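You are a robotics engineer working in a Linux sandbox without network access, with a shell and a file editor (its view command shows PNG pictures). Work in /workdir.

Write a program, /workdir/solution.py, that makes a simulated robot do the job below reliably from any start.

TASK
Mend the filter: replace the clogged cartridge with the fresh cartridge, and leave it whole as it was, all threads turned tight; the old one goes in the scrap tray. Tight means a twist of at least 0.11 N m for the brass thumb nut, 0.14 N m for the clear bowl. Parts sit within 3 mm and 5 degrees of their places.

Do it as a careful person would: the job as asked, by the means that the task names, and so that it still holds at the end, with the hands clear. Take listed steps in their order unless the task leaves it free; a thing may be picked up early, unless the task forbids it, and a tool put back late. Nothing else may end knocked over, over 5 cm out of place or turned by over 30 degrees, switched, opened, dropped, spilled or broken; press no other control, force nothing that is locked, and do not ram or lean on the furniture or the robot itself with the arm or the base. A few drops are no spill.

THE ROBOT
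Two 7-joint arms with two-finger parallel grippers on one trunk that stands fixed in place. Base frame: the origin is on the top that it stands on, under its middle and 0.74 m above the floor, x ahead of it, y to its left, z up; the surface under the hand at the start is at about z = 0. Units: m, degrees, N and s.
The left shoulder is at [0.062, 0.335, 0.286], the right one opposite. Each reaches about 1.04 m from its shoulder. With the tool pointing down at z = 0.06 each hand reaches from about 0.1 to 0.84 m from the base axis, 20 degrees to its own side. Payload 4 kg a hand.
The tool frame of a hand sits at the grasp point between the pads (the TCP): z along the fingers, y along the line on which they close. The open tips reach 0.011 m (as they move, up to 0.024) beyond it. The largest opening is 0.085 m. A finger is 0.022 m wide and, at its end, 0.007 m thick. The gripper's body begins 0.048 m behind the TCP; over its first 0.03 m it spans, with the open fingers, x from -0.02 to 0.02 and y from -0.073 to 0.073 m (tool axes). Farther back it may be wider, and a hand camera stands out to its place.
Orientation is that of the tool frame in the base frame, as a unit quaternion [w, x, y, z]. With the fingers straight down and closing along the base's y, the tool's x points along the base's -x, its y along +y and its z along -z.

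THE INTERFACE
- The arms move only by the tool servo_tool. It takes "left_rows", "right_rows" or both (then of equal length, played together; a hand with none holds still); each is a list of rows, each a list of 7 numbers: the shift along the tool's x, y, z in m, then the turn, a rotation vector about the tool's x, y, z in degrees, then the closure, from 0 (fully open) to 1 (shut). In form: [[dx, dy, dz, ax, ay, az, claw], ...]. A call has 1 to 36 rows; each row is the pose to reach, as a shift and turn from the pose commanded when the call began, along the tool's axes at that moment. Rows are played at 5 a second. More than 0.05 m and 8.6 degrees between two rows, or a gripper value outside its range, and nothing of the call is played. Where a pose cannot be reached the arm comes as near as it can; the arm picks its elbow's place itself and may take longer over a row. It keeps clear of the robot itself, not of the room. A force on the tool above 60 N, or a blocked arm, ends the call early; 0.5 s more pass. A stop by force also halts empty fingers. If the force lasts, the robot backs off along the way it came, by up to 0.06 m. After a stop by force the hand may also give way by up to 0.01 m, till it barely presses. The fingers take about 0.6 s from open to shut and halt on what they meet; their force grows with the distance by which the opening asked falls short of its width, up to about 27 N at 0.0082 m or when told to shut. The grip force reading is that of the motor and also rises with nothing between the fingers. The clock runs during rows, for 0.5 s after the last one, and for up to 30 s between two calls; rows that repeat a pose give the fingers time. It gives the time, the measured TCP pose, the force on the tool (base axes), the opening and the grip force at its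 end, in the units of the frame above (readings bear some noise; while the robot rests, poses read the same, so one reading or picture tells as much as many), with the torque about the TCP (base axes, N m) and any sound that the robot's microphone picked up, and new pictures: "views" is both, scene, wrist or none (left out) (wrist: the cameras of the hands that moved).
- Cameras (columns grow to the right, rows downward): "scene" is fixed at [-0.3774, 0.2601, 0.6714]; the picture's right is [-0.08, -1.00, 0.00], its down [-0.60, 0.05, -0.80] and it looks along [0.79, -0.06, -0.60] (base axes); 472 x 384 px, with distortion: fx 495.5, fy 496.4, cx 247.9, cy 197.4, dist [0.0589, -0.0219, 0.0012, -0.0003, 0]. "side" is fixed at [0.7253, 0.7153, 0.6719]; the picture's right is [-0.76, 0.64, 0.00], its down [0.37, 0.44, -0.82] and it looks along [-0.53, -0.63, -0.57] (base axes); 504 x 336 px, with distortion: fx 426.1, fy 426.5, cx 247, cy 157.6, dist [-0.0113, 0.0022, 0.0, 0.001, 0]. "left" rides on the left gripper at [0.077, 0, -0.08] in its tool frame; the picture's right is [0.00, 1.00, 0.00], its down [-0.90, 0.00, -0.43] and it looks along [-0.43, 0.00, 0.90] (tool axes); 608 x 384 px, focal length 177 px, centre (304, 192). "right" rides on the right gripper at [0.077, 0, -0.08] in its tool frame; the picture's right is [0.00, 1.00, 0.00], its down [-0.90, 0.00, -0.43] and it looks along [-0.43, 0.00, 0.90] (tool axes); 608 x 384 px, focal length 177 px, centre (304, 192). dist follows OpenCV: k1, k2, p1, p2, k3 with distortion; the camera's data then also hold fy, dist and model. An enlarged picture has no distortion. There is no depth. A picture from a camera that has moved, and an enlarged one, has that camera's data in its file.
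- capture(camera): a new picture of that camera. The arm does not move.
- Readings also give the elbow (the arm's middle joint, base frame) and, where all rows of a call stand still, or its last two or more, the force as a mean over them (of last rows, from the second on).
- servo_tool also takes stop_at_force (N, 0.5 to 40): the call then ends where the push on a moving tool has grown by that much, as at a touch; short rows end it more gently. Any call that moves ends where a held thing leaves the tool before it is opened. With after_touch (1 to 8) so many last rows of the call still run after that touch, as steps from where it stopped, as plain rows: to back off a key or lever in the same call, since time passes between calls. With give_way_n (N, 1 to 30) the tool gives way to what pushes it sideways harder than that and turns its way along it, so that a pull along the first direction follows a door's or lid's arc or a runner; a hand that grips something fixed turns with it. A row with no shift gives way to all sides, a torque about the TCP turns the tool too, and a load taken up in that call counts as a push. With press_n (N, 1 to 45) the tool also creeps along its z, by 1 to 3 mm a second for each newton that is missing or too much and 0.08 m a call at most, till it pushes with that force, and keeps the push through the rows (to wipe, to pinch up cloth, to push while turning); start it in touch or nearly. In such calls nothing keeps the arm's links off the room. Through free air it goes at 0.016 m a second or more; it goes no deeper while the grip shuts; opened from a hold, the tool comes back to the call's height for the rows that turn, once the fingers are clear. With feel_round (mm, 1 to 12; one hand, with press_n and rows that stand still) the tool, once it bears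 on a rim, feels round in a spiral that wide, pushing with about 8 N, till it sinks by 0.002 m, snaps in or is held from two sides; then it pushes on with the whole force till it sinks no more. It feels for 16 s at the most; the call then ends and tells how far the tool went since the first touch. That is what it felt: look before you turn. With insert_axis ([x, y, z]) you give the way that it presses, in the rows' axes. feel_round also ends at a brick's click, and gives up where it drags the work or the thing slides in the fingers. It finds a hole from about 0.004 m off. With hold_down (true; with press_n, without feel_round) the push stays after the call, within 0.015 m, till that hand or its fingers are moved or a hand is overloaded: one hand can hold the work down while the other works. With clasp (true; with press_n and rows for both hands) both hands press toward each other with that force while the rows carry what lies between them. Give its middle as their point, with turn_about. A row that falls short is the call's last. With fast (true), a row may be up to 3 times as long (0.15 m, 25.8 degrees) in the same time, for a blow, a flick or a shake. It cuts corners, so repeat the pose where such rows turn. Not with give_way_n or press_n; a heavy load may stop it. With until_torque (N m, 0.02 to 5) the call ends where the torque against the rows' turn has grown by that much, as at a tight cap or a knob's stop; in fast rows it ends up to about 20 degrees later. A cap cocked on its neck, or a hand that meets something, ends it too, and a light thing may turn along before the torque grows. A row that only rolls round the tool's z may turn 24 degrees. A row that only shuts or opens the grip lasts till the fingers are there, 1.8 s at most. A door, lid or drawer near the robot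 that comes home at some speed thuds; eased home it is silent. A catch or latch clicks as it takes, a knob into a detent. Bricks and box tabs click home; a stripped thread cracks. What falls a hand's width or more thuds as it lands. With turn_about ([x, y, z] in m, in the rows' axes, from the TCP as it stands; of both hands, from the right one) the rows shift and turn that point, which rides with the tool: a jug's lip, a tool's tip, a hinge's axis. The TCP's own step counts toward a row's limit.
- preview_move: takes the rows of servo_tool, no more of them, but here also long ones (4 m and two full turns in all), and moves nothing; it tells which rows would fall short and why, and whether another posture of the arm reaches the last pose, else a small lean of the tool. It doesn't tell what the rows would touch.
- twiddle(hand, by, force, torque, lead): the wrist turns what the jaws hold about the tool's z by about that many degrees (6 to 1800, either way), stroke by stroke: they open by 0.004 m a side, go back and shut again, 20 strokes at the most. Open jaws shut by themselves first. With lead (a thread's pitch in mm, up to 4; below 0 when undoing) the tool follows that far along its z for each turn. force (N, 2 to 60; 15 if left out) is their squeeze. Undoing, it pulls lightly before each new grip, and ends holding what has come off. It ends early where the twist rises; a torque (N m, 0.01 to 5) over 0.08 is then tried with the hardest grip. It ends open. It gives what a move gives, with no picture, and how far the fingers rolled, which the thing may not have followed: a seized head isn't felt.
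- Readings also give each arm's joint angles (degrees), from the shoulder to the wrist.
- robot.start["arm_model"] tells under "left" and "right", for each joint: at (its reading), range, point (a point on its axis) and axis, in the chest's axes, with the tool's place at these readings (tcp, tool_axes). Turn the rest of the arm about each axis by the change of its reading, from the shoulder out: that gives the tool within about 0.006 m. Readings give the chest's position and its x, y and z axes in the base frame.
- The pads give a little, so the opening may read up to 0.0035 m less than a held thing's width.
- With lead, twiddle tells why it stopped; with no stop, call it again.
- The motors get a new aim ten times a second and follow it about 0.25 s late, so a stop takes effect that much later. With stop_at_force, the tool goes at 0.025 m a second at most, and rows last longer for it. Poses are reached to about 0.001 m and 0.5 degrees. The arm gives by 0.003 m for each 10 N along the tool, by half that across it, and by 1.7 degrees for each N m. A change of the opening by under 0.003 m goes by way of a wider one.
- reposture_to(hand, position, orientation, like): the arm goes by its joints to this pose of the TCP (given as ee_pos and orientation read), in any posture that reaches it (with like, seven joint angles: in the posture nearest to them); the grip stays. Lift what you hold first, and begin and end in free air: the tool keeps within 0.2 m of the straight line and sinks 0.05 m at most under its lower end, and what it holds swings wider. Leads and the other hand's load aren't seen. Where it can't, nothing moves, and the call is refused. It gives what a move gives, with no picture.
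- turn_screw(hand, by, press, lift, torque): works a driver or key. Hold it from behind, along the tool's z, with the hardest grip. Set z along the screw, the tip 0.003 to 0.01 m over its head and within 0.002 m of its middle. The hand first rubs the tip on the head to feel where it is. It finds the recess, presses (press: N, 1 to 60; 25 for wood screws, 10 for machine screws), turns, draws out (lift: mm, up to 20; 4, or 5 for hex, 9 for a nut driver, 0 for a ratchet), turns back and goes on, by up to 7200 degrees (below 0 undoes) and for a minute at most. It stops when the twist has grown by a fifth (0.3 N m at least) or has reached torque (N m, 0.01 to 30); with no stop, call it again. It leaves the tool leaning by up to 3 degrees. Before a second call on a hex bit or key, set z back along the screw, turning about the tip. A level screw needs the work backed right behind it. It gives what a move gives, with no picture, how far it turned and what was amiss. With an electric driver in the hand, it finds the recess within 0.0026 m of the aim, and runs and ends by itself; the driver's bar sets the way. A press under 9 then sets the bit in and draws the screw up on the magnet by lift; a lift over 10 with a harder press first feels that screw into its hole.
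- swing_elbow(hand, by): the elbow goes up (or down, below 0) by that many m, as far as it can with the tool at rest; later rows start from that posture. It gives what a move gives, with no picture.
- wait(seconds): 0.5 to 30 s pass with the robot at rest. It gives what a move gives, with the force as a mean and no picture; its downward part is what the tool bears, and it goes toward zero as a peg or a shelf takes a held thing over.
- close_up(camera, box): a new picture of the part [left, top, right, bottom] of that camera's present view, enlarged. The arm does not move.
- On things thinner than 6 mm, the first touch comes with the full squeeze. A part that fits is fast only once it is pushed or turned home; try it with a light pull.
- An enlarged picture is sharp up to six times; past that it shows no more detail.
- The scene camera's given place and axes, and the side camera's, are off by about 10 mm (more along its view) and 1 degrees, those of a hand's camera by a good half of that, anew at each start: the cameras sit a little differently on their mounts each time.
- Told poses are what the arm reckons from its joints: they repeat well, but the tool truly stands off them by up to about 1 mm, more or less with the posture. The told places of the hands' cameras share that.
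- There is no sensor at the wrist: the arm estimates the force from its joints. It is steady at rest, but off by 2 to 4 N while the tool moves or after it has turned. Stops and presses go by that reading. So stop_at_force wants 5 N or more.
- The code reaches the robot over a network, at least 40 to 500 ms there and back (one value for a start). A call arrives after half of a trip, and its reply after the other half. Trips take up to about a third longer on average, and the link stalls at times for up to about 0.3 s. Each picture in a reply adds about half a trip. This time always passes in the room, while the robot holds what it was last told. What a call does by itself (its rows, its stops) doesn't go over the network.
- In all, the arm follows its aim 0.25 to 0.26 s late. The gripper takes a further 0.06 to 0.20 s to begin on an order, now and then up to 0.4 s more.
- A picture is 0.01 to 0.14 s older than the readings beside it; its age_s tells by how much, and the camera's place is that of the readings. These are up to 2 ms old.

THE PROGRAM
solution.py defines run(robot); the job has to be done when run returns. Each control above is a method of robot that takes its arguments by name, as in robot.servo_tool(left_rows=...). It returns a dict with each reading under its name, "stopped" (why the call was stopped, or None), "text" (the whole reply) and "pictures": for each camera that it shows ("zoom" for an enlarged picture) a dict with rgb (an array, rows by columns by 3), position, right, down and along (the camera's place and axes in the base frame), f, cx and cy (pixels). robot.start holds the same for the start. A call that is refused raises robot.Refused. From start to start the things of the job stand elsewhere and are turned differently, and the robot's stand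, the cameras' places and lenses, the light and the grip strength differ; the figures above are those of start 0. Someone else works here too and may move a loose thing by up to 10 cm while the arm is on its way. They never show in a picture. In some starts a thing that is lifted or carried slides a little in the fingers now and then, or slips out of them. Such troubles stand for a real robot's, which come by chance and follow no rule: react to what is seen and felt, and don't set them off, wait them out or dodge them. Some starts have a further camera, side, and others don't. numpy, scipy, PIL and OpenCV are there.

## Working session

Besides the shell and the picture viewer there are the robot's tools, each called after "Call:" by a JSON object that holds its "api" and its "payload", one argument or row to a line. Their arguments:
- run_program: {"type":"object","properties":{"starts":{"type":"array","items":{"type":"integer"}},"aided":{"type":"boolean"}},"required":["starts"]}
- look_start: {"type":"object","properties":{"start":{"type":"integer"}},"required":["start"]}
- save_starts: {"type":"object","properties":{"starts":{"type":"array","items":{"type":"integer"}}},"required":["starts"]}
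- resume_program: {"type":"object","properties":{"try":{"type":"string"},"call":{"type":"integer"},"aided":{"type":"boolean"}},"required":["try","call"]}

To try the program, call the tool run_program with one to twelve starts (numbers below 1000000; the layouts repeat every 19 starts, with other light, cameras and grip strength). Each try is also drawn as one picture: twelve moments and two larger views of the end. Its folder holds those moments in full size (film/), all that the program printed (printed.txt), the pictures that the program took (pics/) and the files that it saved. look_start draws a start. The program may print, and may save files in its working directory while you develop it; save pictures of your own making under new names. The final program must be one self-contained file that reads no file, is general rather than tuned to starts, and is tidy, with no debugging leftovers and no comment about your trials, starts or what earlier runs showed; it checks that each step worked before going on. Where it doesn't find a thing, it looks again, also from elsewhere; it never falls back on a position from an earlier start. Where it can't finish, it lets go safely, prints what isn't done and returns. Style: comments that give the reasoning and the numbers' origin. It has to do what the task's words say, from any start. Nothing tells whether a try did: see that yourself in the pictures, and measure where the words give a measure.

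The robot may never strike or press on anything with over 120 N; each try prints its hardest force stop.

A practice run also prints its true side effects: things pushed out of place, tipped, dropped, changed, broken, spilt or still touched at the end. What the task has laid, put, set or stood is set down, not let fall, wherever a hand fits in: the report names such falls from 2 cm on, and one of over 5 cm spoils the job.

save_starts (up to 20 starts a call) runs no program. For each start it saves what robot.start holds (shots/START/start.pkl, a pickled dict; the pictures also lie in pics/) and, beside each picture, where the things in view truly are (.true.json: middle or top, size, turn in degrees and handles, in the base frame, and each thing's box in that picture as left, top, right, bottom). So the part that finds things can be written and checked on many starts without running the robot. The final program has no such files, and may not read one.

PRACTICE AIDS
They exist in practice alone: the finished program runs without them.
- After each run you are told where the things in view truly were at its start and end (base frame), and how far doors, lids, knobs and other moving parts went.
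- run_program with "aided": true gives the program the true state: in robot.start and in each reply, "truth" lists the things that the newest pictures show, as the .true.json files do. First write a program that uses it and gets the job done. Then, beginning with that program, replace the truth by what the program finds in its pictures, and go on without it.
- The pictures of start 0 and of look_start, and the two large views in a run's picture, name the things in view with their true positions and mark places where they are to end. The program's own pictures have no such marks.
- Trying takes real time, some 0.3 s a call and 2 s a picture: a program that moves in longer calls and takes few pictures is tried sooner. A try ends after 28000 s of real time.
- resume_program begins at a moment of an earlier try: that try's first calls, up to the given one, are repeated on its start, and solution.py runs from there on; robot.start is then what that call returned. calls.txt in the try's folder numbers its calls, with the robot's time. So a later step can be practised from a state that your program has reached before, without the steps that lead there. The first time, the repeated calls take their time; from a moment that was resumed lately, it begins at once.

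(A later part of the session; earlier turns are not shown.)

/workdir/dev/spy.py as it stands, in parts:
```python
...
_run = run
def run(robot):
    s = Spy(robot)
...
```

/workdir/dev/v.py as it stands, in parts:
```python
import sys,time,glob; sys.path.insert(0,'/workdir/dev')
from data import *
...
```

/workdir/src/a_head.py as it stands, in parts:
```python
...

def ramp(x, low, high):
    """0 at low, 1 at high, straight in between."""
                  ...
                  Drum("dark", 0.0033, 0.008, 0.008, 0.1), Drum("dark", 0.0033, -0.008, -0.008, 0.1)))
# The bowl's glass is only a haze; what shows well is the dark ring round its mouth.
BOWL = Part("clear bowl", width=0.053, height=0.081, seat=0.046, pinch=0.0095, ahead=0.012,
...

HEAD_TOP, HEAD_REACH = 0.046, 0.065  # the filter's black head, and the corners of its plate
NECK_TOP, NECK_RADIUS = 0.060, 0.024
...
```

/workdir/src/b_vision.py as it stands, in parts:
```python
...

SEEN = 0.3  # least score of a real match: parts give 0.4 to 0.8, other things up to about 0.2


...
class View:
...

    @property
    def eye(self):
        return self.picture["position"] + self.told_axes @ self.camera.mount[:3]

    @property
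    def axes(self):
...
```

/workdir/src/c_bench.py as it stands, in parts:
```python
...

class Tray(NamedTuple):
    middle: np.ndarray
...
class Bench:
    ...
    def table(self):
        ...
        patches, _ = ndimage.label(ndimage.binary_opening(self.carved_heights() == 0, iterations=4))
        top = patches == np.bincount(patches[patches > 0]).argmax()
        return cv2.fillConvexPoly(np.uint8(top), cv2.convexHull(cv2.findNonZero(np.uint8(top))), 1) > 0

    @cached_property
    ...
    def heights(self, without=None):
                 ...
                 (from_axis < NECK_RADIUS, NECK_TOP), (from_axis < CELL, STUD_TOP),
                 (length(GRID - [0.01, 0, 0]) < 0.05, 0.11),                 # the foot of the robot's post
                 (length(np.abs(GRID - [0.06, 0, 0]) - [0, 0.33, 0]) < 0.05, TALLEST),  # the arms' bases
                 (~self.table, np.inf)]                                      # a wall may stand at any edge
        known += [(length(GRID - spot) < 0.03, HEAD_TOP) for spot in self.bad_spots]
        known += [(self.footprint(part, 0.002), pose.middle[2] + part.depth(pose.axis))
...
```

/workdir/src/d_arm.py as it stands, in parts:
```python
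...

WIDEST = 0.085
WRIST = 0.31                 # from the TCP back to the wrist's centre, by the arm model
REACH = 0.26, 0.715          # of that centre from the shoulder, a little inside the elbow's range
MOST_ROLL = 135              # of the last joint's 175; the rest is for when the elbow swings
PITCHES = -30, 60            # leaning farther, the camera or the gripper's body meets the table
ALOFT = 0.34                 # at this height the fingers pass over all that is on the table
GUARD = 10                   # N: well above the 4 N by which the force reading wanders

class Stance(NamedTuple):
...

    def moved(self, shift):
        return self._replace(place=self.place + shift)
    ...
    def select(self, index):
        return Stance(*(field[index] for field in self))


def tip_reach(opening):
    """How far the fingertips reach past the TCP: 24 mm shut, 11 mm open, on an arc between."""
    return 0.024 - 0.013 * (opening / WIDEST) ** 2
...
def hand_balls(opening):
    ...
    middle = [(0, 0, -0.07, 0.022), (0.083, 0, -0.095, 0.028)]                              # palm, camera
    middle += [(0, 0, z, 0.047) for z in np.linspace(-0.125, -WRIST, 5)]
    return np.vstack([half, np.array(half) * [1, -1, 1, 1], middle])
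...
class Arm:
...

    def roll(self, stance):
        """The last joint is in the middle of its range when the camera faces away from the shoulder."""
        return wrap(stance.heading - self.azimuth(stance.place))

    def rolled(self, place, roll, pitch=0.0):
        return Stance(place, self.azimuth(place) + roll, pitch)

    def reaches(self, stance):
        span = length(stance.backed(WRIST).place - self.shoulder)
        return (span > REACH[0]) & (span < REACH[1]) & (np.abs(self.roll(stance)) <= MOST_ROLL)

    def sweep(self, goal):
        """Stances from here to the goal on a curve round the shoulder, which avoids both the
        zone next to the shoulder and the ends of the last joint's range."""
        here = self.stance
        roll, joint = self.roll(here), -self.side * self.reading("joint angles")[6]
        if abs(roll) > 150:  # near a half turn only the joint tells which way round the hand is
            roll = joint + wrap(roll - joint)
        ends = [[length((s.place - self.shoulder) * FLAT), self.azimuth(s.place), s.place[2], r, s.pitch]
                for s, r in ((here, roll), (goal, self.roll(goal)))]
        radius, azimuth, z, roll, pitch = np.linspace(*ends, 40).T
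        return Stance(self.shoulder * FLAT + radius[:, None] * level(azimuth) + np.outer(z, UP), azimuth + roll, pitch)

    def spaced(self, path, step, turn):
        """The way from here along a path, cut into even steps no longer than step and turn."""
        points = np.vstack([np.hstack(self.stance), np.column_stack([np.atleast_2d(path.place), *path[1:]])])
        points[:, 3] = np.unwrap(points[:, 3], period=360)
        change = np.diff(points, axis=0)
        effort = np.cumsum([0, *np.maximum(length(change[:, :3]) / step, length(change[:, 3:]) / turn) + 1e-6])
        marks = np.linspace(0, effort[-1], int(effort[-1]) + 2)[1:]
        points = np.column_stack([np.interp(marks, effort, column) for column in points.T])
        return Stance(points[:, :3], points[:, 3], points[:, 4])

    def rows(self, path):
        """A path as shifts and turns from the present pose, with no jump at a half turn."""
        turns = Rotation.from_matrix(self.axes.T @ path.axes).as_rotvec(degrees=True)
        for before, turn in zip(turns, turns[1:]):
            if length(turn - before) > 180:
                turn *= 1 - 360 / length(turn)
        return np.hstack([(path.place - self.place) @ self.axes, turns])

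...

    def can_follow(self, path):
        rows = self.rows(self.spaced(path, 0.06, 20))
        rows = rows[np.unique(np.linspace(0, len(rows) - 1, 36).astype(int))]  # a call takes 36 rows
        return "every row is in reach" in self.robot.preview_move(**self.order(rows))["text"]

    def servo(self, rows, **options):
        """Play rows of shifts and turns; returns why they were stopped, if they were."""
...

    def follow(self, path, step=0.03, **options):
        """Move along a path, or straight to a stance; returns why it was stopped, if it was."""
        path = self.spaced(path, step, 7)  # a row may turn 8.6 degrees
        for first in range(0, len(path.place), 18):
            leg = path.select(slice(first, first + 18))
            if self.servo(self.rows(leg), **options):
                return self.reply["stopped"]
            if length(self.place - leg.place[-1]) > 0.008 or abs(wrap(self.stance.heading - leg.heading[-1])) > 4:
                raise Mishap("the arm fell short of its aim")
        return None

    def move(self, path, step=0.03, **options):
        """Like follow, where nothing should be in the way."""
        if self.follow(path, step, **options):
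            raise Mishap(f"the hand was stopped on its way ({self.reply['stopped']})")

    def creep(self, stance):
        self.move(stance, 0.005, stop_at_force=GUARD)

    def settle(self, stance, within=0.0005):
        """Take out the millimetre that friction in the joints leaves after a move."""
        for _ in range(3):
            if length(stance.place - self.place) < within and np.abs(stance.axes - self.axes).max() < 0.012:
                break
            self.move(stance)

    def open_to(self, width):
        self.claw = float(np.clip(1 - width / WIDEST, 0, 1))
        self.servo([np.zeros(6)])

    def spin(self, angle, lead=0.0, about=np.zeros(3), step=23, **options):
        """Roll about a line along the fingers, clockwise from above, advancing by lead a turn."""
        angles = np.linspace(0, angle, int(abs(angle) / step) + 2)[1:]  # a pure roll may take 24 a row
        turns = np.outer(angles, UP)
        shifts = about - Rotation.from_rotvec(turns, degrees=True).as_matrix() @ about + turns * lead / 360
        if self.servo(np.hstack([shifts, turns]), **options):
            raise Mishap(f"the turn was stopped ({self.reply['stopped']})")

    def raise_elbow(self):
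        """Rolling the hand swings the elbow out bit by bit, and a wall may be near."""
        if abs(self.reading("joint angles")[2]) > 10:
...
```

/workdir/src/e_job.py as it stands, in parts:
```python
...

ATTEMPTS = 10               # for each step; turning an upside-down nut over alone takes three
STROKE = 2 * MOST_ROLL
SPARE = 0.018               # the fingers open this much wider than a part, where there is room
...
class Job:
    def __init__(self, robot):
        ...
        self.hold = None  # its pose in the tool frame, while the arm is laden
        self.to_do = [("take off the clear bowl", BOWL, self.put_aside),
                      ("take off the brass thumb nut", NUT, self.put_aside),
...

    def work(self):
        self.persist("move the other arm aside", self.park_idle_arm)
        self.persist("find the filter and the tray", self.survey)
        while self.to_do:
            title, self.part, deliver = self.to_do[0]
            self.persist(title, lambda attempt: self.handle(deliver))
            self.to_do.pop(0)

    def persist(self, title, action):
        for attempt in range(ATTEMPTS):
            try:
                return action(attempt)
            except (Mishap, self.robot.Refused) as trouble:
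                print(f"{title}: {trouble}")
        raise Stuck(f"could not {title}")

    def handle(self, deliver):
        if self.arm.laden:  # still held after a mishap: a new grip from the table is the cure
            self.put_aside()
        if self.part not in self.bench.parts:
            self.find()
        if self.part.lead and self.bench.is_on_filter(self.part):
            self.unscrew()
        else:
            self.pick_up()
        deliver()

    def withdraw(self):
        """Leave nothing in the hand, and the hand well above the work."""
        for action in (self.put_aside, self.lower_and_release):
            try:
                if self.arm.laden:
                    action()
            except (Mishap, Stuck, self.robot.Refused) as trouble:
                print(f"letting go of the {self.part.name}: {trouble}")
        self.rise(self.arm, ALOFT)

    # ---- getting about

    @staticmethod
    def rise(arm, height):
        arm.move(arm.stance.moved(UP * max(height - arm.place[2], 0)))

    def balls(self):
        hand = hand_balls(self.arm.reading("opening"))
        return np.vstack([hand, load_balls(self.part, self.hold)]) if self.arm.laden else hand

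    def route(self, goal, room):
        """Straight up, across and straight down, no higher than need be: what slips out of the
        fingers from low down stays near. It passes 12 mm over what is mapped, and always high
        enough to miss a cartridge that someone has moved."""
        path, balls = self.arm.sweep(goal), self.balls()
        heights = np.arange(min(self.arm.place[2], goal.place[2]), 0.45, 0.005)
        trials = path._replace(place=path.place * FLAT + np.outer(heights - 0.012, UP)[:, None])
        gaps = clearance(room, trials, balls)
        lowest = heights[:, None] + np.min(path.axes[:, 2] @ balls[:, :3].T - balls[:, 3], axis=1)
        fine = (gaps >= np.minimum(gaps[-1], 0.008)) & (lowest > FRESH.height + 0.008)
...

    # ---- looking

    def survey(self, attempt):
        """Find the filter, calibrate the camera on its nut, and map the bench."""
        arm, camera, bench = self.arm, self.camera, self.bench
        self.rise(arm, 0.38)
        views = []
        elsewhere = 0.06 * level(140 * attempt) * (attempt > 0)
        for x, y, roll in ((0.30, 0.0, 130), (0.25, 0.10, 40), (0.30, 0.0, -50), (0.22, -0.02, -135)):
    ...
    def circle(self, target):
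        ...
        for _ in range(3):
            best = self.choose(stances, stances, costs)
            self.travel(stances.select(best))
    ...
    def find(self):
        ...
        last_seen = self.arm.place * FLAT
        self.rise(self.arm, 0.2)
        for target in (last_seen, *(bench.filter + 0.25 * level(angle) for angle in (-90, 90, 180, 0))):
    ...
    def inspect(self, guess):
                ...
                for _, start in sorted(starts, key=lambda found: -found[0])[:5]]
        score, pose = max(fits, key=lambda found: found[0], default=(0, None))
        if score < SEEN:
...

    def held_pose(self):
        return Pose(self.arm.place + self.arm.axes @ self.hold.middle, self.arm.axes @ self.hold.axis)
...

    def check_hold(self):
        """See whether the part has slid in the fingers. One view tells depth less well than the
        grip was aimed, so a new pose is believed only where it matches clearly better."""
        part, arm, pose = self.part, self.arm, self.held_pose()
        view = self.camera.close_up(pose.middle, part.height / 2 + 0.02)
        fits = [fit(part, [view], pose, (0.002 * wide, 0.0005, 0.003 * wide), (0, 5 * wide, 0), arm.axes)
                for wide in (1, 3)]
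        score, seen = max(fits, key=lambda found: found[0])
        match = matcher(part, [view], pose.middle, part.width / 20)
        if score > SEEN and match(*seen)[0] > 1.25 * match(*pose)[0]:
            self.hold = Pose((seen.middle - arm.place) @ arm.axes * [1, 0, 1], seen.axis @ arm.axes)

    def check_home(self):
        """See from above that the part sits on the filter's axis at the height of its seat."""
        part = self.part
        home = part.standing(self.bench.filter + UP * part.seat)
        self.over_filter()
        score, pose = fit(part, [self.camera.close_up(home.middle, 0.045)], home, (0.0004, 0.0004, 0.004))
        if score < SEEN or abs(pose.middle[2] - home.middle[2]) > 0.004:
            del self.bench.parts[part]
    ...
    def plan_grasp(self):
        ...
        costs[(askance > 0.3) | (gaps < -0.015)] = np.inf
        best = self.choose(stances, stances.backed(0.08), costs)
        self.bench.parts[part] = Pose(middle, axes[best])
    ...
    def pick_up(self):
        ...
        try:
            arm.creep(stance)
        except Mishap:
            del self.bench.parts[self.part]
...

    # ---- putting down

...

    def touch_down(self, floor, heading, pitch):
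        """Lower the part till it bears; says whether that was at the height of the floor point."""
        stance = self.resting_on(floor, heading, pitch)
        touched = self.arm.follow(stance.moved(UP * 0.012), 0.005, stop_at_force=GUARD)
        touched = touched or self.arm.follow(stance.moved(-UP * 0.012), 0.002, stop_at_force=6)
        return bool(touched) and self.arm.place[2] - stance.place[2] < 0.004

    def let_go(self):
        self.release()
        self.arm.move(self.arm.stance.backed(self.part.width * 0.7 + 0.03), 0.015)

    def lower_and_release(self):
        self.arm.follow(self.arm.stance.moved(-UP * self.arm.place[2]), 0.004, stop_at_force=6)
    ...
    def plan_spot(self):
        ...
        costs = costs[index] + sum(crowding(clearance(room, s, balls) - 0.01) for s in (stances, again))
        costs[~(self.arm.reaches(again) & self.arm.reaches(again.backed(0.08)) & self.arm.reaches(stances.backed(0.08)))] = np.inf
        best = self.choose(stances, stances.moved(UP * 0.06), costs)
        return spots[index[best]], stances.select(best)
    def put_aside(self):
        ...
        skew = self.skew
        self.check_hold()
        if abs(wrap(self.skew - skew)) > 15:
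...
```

```bash
cd /workdir; cp -r src dev/src_v1; python3 - <<'E'
import sys; sys.path.insert(0,'dev')
from ed import *
# ---- head
sub('a_head.py','''def ramp(x, low, high):''','''def dot(first, second):
    return np.sum(first * second, axis=-1)


def ramp(x, low, high):''')
cut('a_head.py','# The bowl\'s glass is only a haze','HEAD_TOP, HEAD_REACH','''# The bowl's glass is only a haze. What shows is the black ring round its mouth, and best the
# ring's upper edge, since its wall mirrors the table.
BOWL = Part("clear bowl", width=0.053, height=0.081, seat=0.046, pinch=0.0095, ahead=0.012,
            lead=0.003, turns=2, torque=0.3,
            drums=(Drum("grey", 0.028, -0.0255, -0.024, 0.8), Drum("grey", 0.028, -0.0405, -0.024, 0.5),
                   Drum("dark", 0.028, -0.0405, -0.024, 0.5), Drum("grey", 0.027, -0.024, 0.031, 0.8)))

''')
# ---- vision
sub('b_vision.py','''SEEN = 0.3  # least score of a real match: parts give 0.4 to 0.8, other things up to about 0.2
''','''# Parts score 0.35 to 0.8. Other things reach about 0.25 somewhere, and 0.1 at a given place.
SEEN, STILL_THERE = 0.3, 0.2
''')
# ---- bench
sub('c_bench.py','''        top = patches == np.bincount(patches[patches > 0]).argmax()
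        return cv2.fillConvexPoly(np.uint8(top), cv2.convexHull(cv2.findNonZero(np.uint8(top))), 1) > 0
''','''        return hull(patches == np.bincount(patches[patches > 0]).argmax())

    @cached_property
    def walls(self):
        """A wall may stand at any edge of the table but the front one, which is nearest the robot."""
        edge = GRID[~self.table][length(GRID[~self.table]).argmin()]
        front = np.rint(0.2 * edge[:2] / max(length(edge), CELL) / CELL)
        return ~hull(self.table | ndimage.shift(ndimage.binary_erosion(self.table, iterations=12), front, order=0))
''')
sub('c_bench.py','''class Tray(NamedTuple):''','''def hull(cells):
    cells = np.uint8(cells)
    return cv2.fillConvexPoly(cells, cv2.convexHull(cv2.findNonZero(cells)), 1) > 0


class Tray(NamedTuple):''')
cut('c_bench.py','''                 (length(GRID - [0.01, 0, 0]) < 0.05, 0.11),''','''        known += [(length(GRID - spot)''','''                 (length(GRID - [0.01, 0, 0]) < 0.05, 0.11),                             # the robot's post
                 (length(np.abs(GRID - [0.06, 0, 0]) - [0, 0.33, 0]) < 0.06, TALLEST),  # the arms' bases
                 (self.walls, np.inf)]
''')
# ---- arm
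cut('d_arm.py','WIDEST = 0.085','PITCHES =','''WIDEST = 0.085
UPPER_ARM, FOREARM = 0.421, 0.314  # by the arm model
HAND = 0.31                  # from the wrist's centre to the TCP, likewise
REACH = 0.255, 0.715         # of that centre from the shoulder, a little inside the elbow's range
MOST_ROLL = 135              # of the last joint's 175; the rest is for when the elbow swings
STIFFNESS = 2200             # N/m along the fingers, with the give of the pads
''')
sub('d_arm.py','-WRIST, 5)]','-HAND, 5)]')
sub('d_arm.py','''    def moved(self, shift):''','''    @property
    def wrist(self):
        return self.backed(HAND).place

    def moved(self, shift):''')
sub('d_arm.py','''        return Stance(*(field[index] for field in self))
''','''        return Stance(*(field[index] for field in self))

    def then(self, *stances):
        return Stance(*(np.concatenate([field, more]) for field, *more in zip(self, *stances)))
''')
cut('d_arm.py','    def roll(self, stance):','    def spaced(self','''    def roll(self, stance):
        """The last joint is in the middle of its range when the camera faces away from the shoulder."""
        return wrap(stance.heading - self.azimuth(stance.wrist))

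    def rolled(self, place, roll, pitch=0.0):
        return Stance(place, self.azimuth(place) + roll, pitch)

    def elbow(self, stance, swing=0.0):
        """Where the elbow is when it has swung that far from its highest place."""
        line = stance.wrist - self.shoulder
        span = length(line)[..., None]
        along = (UPPER_ARM ** 2 - FOREARM ** 2 + span ** 2) / (2 * span)
        side = level(bearing(line) + 90)
        out = np.cos(np.radians(swing)) * np.cross(line / span, side) + np.sin(np.radians(swing)) * side
        return self.shoulder + along * line / span + np.sqrt(np.maximum(UPPER_ARM ** 2 - along ** 2, 0)) * out

    def reaches(self, stance):
        """Whether the stance suits the usual posture: the elbow ahead of the shoulder and the
        wrist bent down. Past either, the arm flips into postures that leave it no room to turn."""
        line, elbow = stance.wrist - self.shoulder, self.elbow(stance)
        underside = np.cross(level(bearing(line) + 90), stance.wrist - elbow) / FOREARM
        return ((length(line * FLAT) > REACH[0]) & (length(line) < REACH[1])
                & (dot(elbow - self.shoulder, level(bearing(line))) > 0.01) & (dot(underside, stance.axes[..., 2]) > 0.15)
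                & (np.abs(self.roll(stance)) < MOST_ROLL + 10))

    def sweep(self, goal):
        """Stances from here to the goal with the wrist on a curve round the shoulder, which
        avoids both the zone next to the shoulder and the ends of the last joint's range."""
        here = self.stance
        roll, joint = self.roll(here), -self.side * self.reading("joint angles")[6]
        if abs(roll) > 150:  # near a half turn only the joint tells which way round the hand is
            roll = joint + wrap(roll - joint)
        ends = [[length((s.wrist - self.shoulder) * FLAT), self.azimuth(s.wrist), s.place[2], r, s.pitch]
                for s, r in ((here, roll), (goal, self.roll(goal)))]
        radius, azimuth, z, roll, even = np.linspace(*ends, 32).T  # with a few more, they fit in one call
        wrist, heading = self.shoulder * FLAT + radius[:, None] * level(azimuth), azimuth + roll
        # A leaning hand cannot roll past every heading; then it hangs straight in between.
        hanging = np.interp(np.linspace(0, 3, len(z)), range(4), [here.pitch, 0, 0, goal.pitch])
        for pitch in (even, hanging):
            overhang = HAND * np.sin(np.radians(pitch))[:, None] * level(heading)
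            path = Stance(wrist + overhang + np.outer(z, UP), heading, pitch)
            if self.reaches(path)[4:-4].all():
                break
        return path

''')
cut('d_arm.py','    def can_follow(self','    def servo(self','''    def can_follow(self, path):
        return "every row is in reach" in self.robot.preview_move(**self.order(self.rows(path)))["text"]

''')
cut('d_arm.py','    def spaced(self','        points = np.vstack','''    def spaced(self, path, step):
        """The way from here along a path, cut into even rows of at most step and 8 degrees."""
''')
sub('d_arm.py','length(change[:, 3:]) / turn)','length(change[:, 3:]) / 8)')
cut('d_arm.py','    def follow(self',None,'''    def follow(self, path, step=0.03, **options):
        """Move along a path, or straight to a stance; returns why it was stopped, if it was."""
        path = self.spaced(path, step)
        for first in range(0, len(path.place), 36):
            leg = path.select(slice(first, first + 36))
            if self.servo(self.rows(leg), **options):
                return self.reply["stopped"]
            if length(self.place - leg.place[-1]) > 0.008 or abs(wrap(self.stance.heading - leg.heading[-1])) > 4:
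                raise Mishap("the arm fell short of its aim")
        return None

    def move(self, path, step=0.03, **options):
        """Like follow, where nothing should be in the way."""
        if self.follow(path, step, **options):
            raise Mishap(f"the hand was stopped on its way ({self.reply['stopped']})")

    def creep(self, stance):
        self.move(stance, 0.005, stop_at_force=GUARD)

    def cross(self, path, step=0.03):
        """Move a long way. Left to itself the elbow drifts sideways by up to 3 degrees a row,
        and a wall may be near, so it is set up again every few rows."""
        path = self.spaced(path, step)
        for leg in np.array_split(np.arange(len(path.place)), len(path.place) // 6 + 1):
            self.raise_elbow()
            self.move(path.select(leg), step)
        self.raise_elbow()

    def raise_elbow(self):
        if length(self.reading("elbow") - self.elbow(self.stance)) > 0.085:  # the swing ends some 0.07 short
            self.reply = self.robot.swing_elbow(hand=self.hand, by=0.3)

    def rise(self, height):
        if height > self.place[2] + 0.005:
            self.move(self.stance.moved(UP * (height - self.place[2])), 0.02)

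    def open_to(self, width):
        self.claw = float(np.clip(1 - width / WIDEST, 0, 1))
        self.servo([np.zeros(6)])

    def nudge(self, distance):
        """Shift the aim along the fingers; returns how far the tool followed."""
        before = self.place
        self.servo([[0, 0, distance, 0, 0, 0]])
        return length(self.place - before)

    def press(self, force, **options):
        """Push along the fingers till that force is met, then take the strain off the arm."""
        self.servo(np.zeros((6, 6)), press_n=force, **options)
        self.nudge(-force / STIFFNESS * 0.7)

    def spin(self, angle, lead=0.0, about=np.zeros(3), **options):
        """Roll about a line along the fingers, clockwise from above, advancing by lead a turn.
        Faster than 11 degrees a row, the last joint lags and the elbow swings out to help."""
        turns = np.outer(np.linspace(0, angle, int(abs(angle) / 11) + 2)[1:], UP)
        shifts = about - Rotation.from_rotvec(turns, degrees=True).as_matrix() @ about + turns * lead / 360
        return self.servo(np.hstack([shifts, turns]), **options)
''')
E
python3 - <<'E'
import sys; sys.path.insert(0,'/workdir/dev')
from ed import *
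J='e_job.py'
sub(J,'''ATTEMPTS = 10               # for each step; turning an upside-down nut over alone takes three
''','''ATTEMPTS = 10               # for each step
''')
cut(J,'    def handle(self, deliver):','    # ---- looking','''    def handle(self, deliver):
        if self.arm.laden:  # still held after a mishap: a new grip is the cure
            self.get_rid()
            if deliver == self.put_aside and not self.bench.is_on_filter(self.part):
                return
        if self.part not in self.bench.parts:
            self.find()
        if self.part.lead and self.bench.is_on_filter(self.part):
            self.unscrew()
        else:
            self.pick_up()
        deliver()

    def get_rid(self):
        """Empty the hand: a part that its thread holds stays there, any other goes on the table."""
        if self.comes_off():
            self.put_aside()
        else:
            self.release()

    def withdraw(self):
        """Leave nothing in the hand, and the hand well above the work."""
        for action in (self.get_rid, self.lower_and_release):
            if self.arm.laden:
                self.attempt(f"let go of the {self.part.name}", action)
        self.attempt("lift the hand clear", lambda: self.arm.rise(ALOFT))

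    # ---- getting about

    def balls(self):
        hand = hand_balls(self.arm.reading("opening"))
        return np.vstack([hand, load_balls(self.part, self.hold)]) if self.arm.laden else hand

    def route(self, goal, room):
        """The way across from over here to over the goal, 12 mm above what is mapped and above
        any part that someone may have moved. No higher: what slips from low down stays near."""
        path, balls = self.arm.sweep(goal), self.balls()
        lifts = np.arange(0, 0.35, 0.005)
        trials = path.moved(np.outer(lifts - 0.012, UP)[:, None])
        gaps = clearance(room, trials, balls)
        lowest = trials.place[..., 2] + np.min(path.axes[:, 2] @ balls[:, :3].T - balls[:, 3], axis=1)
        fine = (gaps >= np.minimum(gaps[-1], 0.008)) & (lowest > (FRESH if self.arm.laden else BOWL).height)
        return path.moved(np.outer(ndimage.maximum_filter1d(lifts[fine.argmax(axis=0)], 5), UP))

    def travel(self, goal):
        arm, route = self.arm, self.route(goal, self.bench.room())
        arm.rise(route.place[0, 2])
        arm.cross(route, 0.02 if arm.laden else 0.035)
        if length(arm.place - goal.place) > 0.002:
            arm.move(goal, 0.02)

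    def manageable(self, stances, room):
        """Which stances the arm reaches, with room for its elbow (0.05 thick) to drift 30 degrees."""
        return self.arm.reaches(stances) & np.all([room(self.arm.elbow(stances, swing)) > 0.05 for swing in (-30, 30)], axis=0)

    def choose(self, costs, stances, entries, exits):
        """The index of the cheapest stance that the arm can get to by its entry and leave by its exit."""
        room = self.bench.room()
        costs = costs + (self.arm.roll(stances) / 200) ** 2
        costs[~(self.manageable(stances, room) & self.manageable(entries, room))] = np.inf
        for _ in range(40):
            best = costs.argmin()
            if np.isinf(costs[best]):
                break
            stance, entry = stances.select(best), entries.select(best)
            if self.arm.can_follow(self.route(entry, room).then(entry, stance, exits.select(best))):
                return best
            costs[(length(stances.place - stance.place) < 0.06) & (np.abs(stances.pitch - stance.pitch) < 5)
                  & (np.abs(wrap(stances.heading - stance.heading)) < 25)] = np.inf
        raise Mishap("the arm cannot get there")

    def over_filter(self):
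        """Stand over the filter with the last joint centred."""
        self.travel(self.arm.rolled(self.bench.filter + UP * 0.17, 0))

    def park_idle_arm(self):
        arm = self.idle_arm
        arm.rise(0.45)
        place = arm.shoulder * FLAT + 0.24 * level(45 * arm.side) + UP * 0.5
        roll = np.clip(-arm.side * arm.reading("joint angles")[6], -MOST_ROLL, MOST_ROLL)
        arm.move(arm.sweep(arm.rolled(place, roll)))

''')
cut(J,'    def work(self):','    def handle(self','''    def work(self):
        self.persist("move the other arm aside", self.park_idle_arm)
        self.persist("find the filter and the tray", self.survey)
        while self.to_do:
            title, self.part, deliver = self.to_do[0]
            self.persist(title, lambda: self.handle(deliver))
            self.to_do.pop(0)

    def attempt(self, title, action):
        try:
            action()
        except (Mishap, self.robot.Refused) as trouble:
            print(f"{title}: {trouble}")
            self.mishaps += 1
            return False
        return True

    def persist(self, title, action):
        if not any(self.attempt(title, action) for _ in range(ATTEMPTS)):
            raise Stuck(f"could not {title}")

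''')
sub(J,'''        self.to_do = [(''','''        self.mishaps = 0
        self.to_do = [(''')
sub(J,'def survey(self, attempt):','def survey(self):')
sub(J,'self.rise(arm, 0.38)','arm.rise(0.38)')
sub(J,'0.06 * level(140 * attempt) * (attempt > 0)','0.06 * level(140 * self.mishaps) * (self.mishaps > 0)')
sub(J,'self.rise(self.arm, 0.2)','self.arm.rise(0.15)')
sub(J,'self.rise(self.arm, 0.16)','self.arm.rise(0.16)')
sub(J,'self.choose(stances, stances, costs)','self.choose(costs, stances, stances, stances)')
sub(J,'self.choose(stances, stances.backed(0.08), costs)','self.choose(costs, stances, stances.backed(0.08), stances.moved(UP * 0.08))')
sub(J,'self.choose(stances, stances.moved(UP * 0.06), costs)','self.choose(costs, stances, stances.moved(UP * 0.06), stances.backed(0.06))',2)
cut(J,'        score, pose = max(fits, key=lambda found: found[0], default=(0, None))','    def held_pose(self','''        # Taken for the right way up, an upside-down nut would have its collar in the table.
        fits = [(score, pose) for score, pose in fits if pose.middle[2] > part.depth(pose.axis) - 0.0035]
        score, (middle, axis) = max(fits, key=lambda found: found[0], default=(0, guess))
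        if score < SEEN:
            return False
        if part.reversible and axis[2] < 0:
            axis = -axis
        self.bench.parts[part] = part.at_rest(Pose(middle, axis))
        return True

    def confirm(self, within):
        """See that the part still is where it was; returns by how little it is off."""
        part = self.part
        before = self.bench.parts.pop(part)
        view = self.camera.close_up(before.middle, part.height / 2 + 0.03)
        score, pose = fit(part, [view], before, (0.005, 0.005, 0))
        if score < STILL_THERE:
            raise Mishap("it is no longer where it was")
        if part is NUT:  # from so near, its collar adds 0.06 or more when it is on top
            other_score, other = fit(part, [view], Pose(before.middle, -before.axis), (0.005, 0.005, 0))
            pose = other if other_score > score + 0.04 else pose
        self.bench.parts[part] = pose
        if length(pose.middle - before.middle) > within or pose.axis @ before.axis < 0:
            raise Mishap("it is not quite as it was")
        return pose.middle - before.middle

''')
cut(J,'    def check_hold(self):','    def check_home(self','''    def check_hold(self):
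        """See whether the nut has slid or turned in the fingers. One view tells depth less well than
        the grip was aimed, so a new pose is believed only where it matches clearly better. The
        long parts are seen too nearly end on for this; a slide of theirs shows when they touch."""
        if self.part is not NUT:
            return
        arm, pose = self.arm, self.held_pose()
        view = self.camera.close_up(pose.middle, 0.028)
        fits = [fit(NUT, [view], pose, (0.002 * wide, 0.0005, 0.003 * wide), (0, 5 * wide, 0), arm.axes)
                for wide in (1, 3)]
        score, seen = max(fits, key=lambda found: found[0])
        match = matcher(NUT, [view], pose.middle, 0.0013)
        if score > SEEN and match(*seen)[0] > 1.25 * match(*pose)[0]:
            self.hold = Pose((seen.middle - arm.place) @ arm.axes * [1, 0, 1], seen.axis @ arm.axes)

''')
sub(J,'if score < SEEN or abs(pose.middle[2] - home.middle[2])','if score < STILL_THERE or abs(pose.middle[2] - home.middle[2])')
cut(J,'''        try:
            arm.creep(stance)''','    # ---- putting down','''        arm.follow(stance, 0.005, stop_at_force=GUARD)
        if length(arm.place - stance.place) > 0.004:
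            del self.bench.parts[self.part]
            arm.move(arm.stance.backed(0.04))
            raise Mishap("the fingers met something on their way to it")
        self.grip()

''')
cut(J,'    def touch_down(self','    def let_go(self','''    def touch_down(self, floor, heading, pitch):
        """Lower the part till it bears; says whether that was on the floor point. It may have slid
        down in the fingers a little, while anything in the way is at least as thick as the nut."""
        arm, stance = self.arm, self.resting_on(floor, heading, pitch)
        touched = arm.follow(stance.moved(UP * 0.012), 0.005, stop_at_force=GUARD)
        touched = touched or arm.follow(stance._replace(place=stance.place * FLAT), 0.002, stop_at_force=6)
        early = arm.place[2] - stance.place[2]
        if early > 0.003:  # should it touch as early at the next place, that will be right
            self.hold = self.hold._replace(middle=self.hold.middle - early * UP @ arm.axes)
        return bool(touched) and early < 0.01

''')
sub(J,'''        costs[~(self.arm.reaches(again) & self.arm.reaches(again.backed(0.08)) & self.arm.reaches(stances.backed(0.08)))] = np.inf
''','''        costs[~(self.manageable(again, room) & self.manageable(again.backed(0.08), room))] = np.inf
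''')
sub(J,'''            self.check_hold()
            landed =''','''            landed =''')
cut(J,'    def regrip(self','def run(robot)','''    def regrip(self, foot, roll):
        """Open, roll round the part and take it again."""
        arm, stance = self.arm, self.on_axis(foot, roll)
        self.release()
        self.bench.parts[self.part] = self.part.standing(self.bench.filter + UP * foot)
        arm.spin(arm.roll(arm.stance) - roll)
        if length(arm.place - stance.place) > 0.0012:  # poses are reached to about a millimetre
            arm.move(stance)
        self.grip()

    def comes_off(self):
        """Pull by 5 mm. A free part follows; a thread holds it, and the arm gives at about 10 N."""
        if self.arm.nudge(-0.005) > 0.0025:
            return True
        self.arm.nudge(0.005)
        return False

    def unscrew(self):
        """Undo the part in long strokes, rising with its thread, and end holding it."""
        part, arm = self.part, self.arm
        foot = self.bench.parts[part].middle[2] - part.height / 2
        self.over_filter()
        arm.open_to(part.width + SPARE)
        arm.spin(MOST_ROLL)
        arm.creep(self.on_axis(foot, -MOST_ROLL))
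        self.grip()
        for _ in range(int(part.turns * 360 / STROKE) + 5):  # some to spare, should the pads slip
            arm.spin(-STROKE, part.lead, self.hold.middle * FLAT)
            foot += part.lead * STROKE / 360
            if foot > part.loose_seat + part.lead / 10 and self.comes_off():
                return
            foot = min(foot, part.loose_seat)
            self.regrip(foot, -MOST_ROLL)
        raise Mishap("it does not come off its thread")

    def held_square(self):
        slid = self.hold.middle - [0, 0, self.part.pinch + self.part.ahead]
        return abs(self.skew) < 4 and length(slid) < 0.005

    def lower_onto_filter(self, roll):
        """Bring the part down the filter's axis till it bears on its seat or its thread."""
        part, arm = self.part, self.arm

        def at(foot, roll=roll):
            stance = arm.rolled(self.bench.filter + UP * foot, roll)
            return stance.moved(-stance.axes @ (self.hold.middle - self.hold.axis * part.height / 2))

        def too_high():
            return arm.place[2] - at(part.loose_seat).place[2]

        for _ in range(4):  # each new grip from the table rights it by up to a quarter turn
            if not self.held_square():
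                self.put_aside()
                self.pick_up()
        above = NUT.seat + NUT.height + 0.012
        if self.held_square():
            self.travel(at(above, 0))
            arm.move(at(above))  # rolled from the middle, the elbow swings equally to both sides
            self.check_hold()
        if not self.held_square():
            raise Mishap("it does not sit square in the fingers")
        arm.creep(at(NECK_TOP + 0.008 if part is BOWL else STUD_TOP + 0.006))
        arm.follow(at(part.loose_seat - 0.008), 0.003, stop_at_force=8)
        arm.press(8)
        if too_high() > 0.0018:  # on the stud's tip or the neck's rim it stands 4 mm high or more
            arm.press(8, feel_round=4)
        if too_high() > 0.003:
            raise Mishap("it does not go down onto the filter")

    def slip_on(self):
        self.lower_onto_filter(0)
        self.let_go()
        self.check_home()

    def screw_on(self):
        part, arm = self.part, self.arm
        self.lower_onto_filter(MOST_ROLL)
        # A light push during the first stroke makes the thread take. The part is let go of
        # only once a pull has shown that it did.
        arm.spin(STROKE, about=self.hold.middle * FLAT, press_n=5)
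        arm.nudge(-5 / STIFFNESS)
        if self.comes_off():
            raise Mishap("its thread did not take")
        # Long strokes feel the twist only coarsely, so they end a quarter turn short of tight.
        left, stiff = part.turns * 360 - STROKE, False
        while left > 100 and not stiff:
            self.regrip(part.seat + part.lead * left / 360, MOST_ROLL)
            stiff = arm.spin(min(STROKE, left - 90), part.lead, self.hold.middle * FLAT, until_torque=0.5)
            left -= MOST_ROLL - arm.roll(arm.stance)
        self.regrip(part.seat + part.lead * left / 360, 60)
        self.release()
        if self.tighten() < left - 75:
            raise Mishap("its thread bound before it was home")
        self.bench.parts[part] = part.standing(self.bench.filter + UP * part.seat)
        if part is NUT:
            self.check_home()

    def tighten(self):
        """Turn to the torque till a further try meets it with next to no turn; returns the whole turn."""
        part, arm = self.part, self.arm
        turned = []
        for _ in range(8):
            arm.reply = self.robot.twiddle(hand=arm.hand, by=540, lead=1000 * part.lead, force=25, torque=part.torque)
            turned.append(abs(arm.reply["fingers rolled"]))
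            if "torque asked for" in (arm.reply["stopped"] or "") and turned[-1] < 15:
                arm.open_to(part.width + SPARE)
                return sum(turned)
        raise Mishap("it does not get tight")


''')
E
cd /workdir; grep -h 'fingers rolled' runs/01[34]_*/log.txt | sed 's/.*lead.: \([0-9.]*\).*fingers rolled: \([0-9]*\).*/\1:\2/' | tr '\n' ' '; dev/build.sh dev/spy.py
```

```text
1.0:98 1.0:2 3.0:73 3.0:1 1.0:95 1.0:2 3.0:71 3.0:2 1.0:108 1.0:2 3.0:72 3.0:2 1.0:97 1.0:2 3.0:72 3.0:1 1.0:122 1.0:2 3.0:78 3.0:1 1.0:114 1.0:0 3.0:71 3.0:1 1.0:97 1.0:1 1.0:114 1.0:2 3.0:87 3.0:1 1.0:102 1.0:8 3.0:93 3.0:2 1.0:108 1.0:2 3.0:73 3.0:2 1.0:94 1.0:2 3.0:94 3.0:1 1399 solution.py
```

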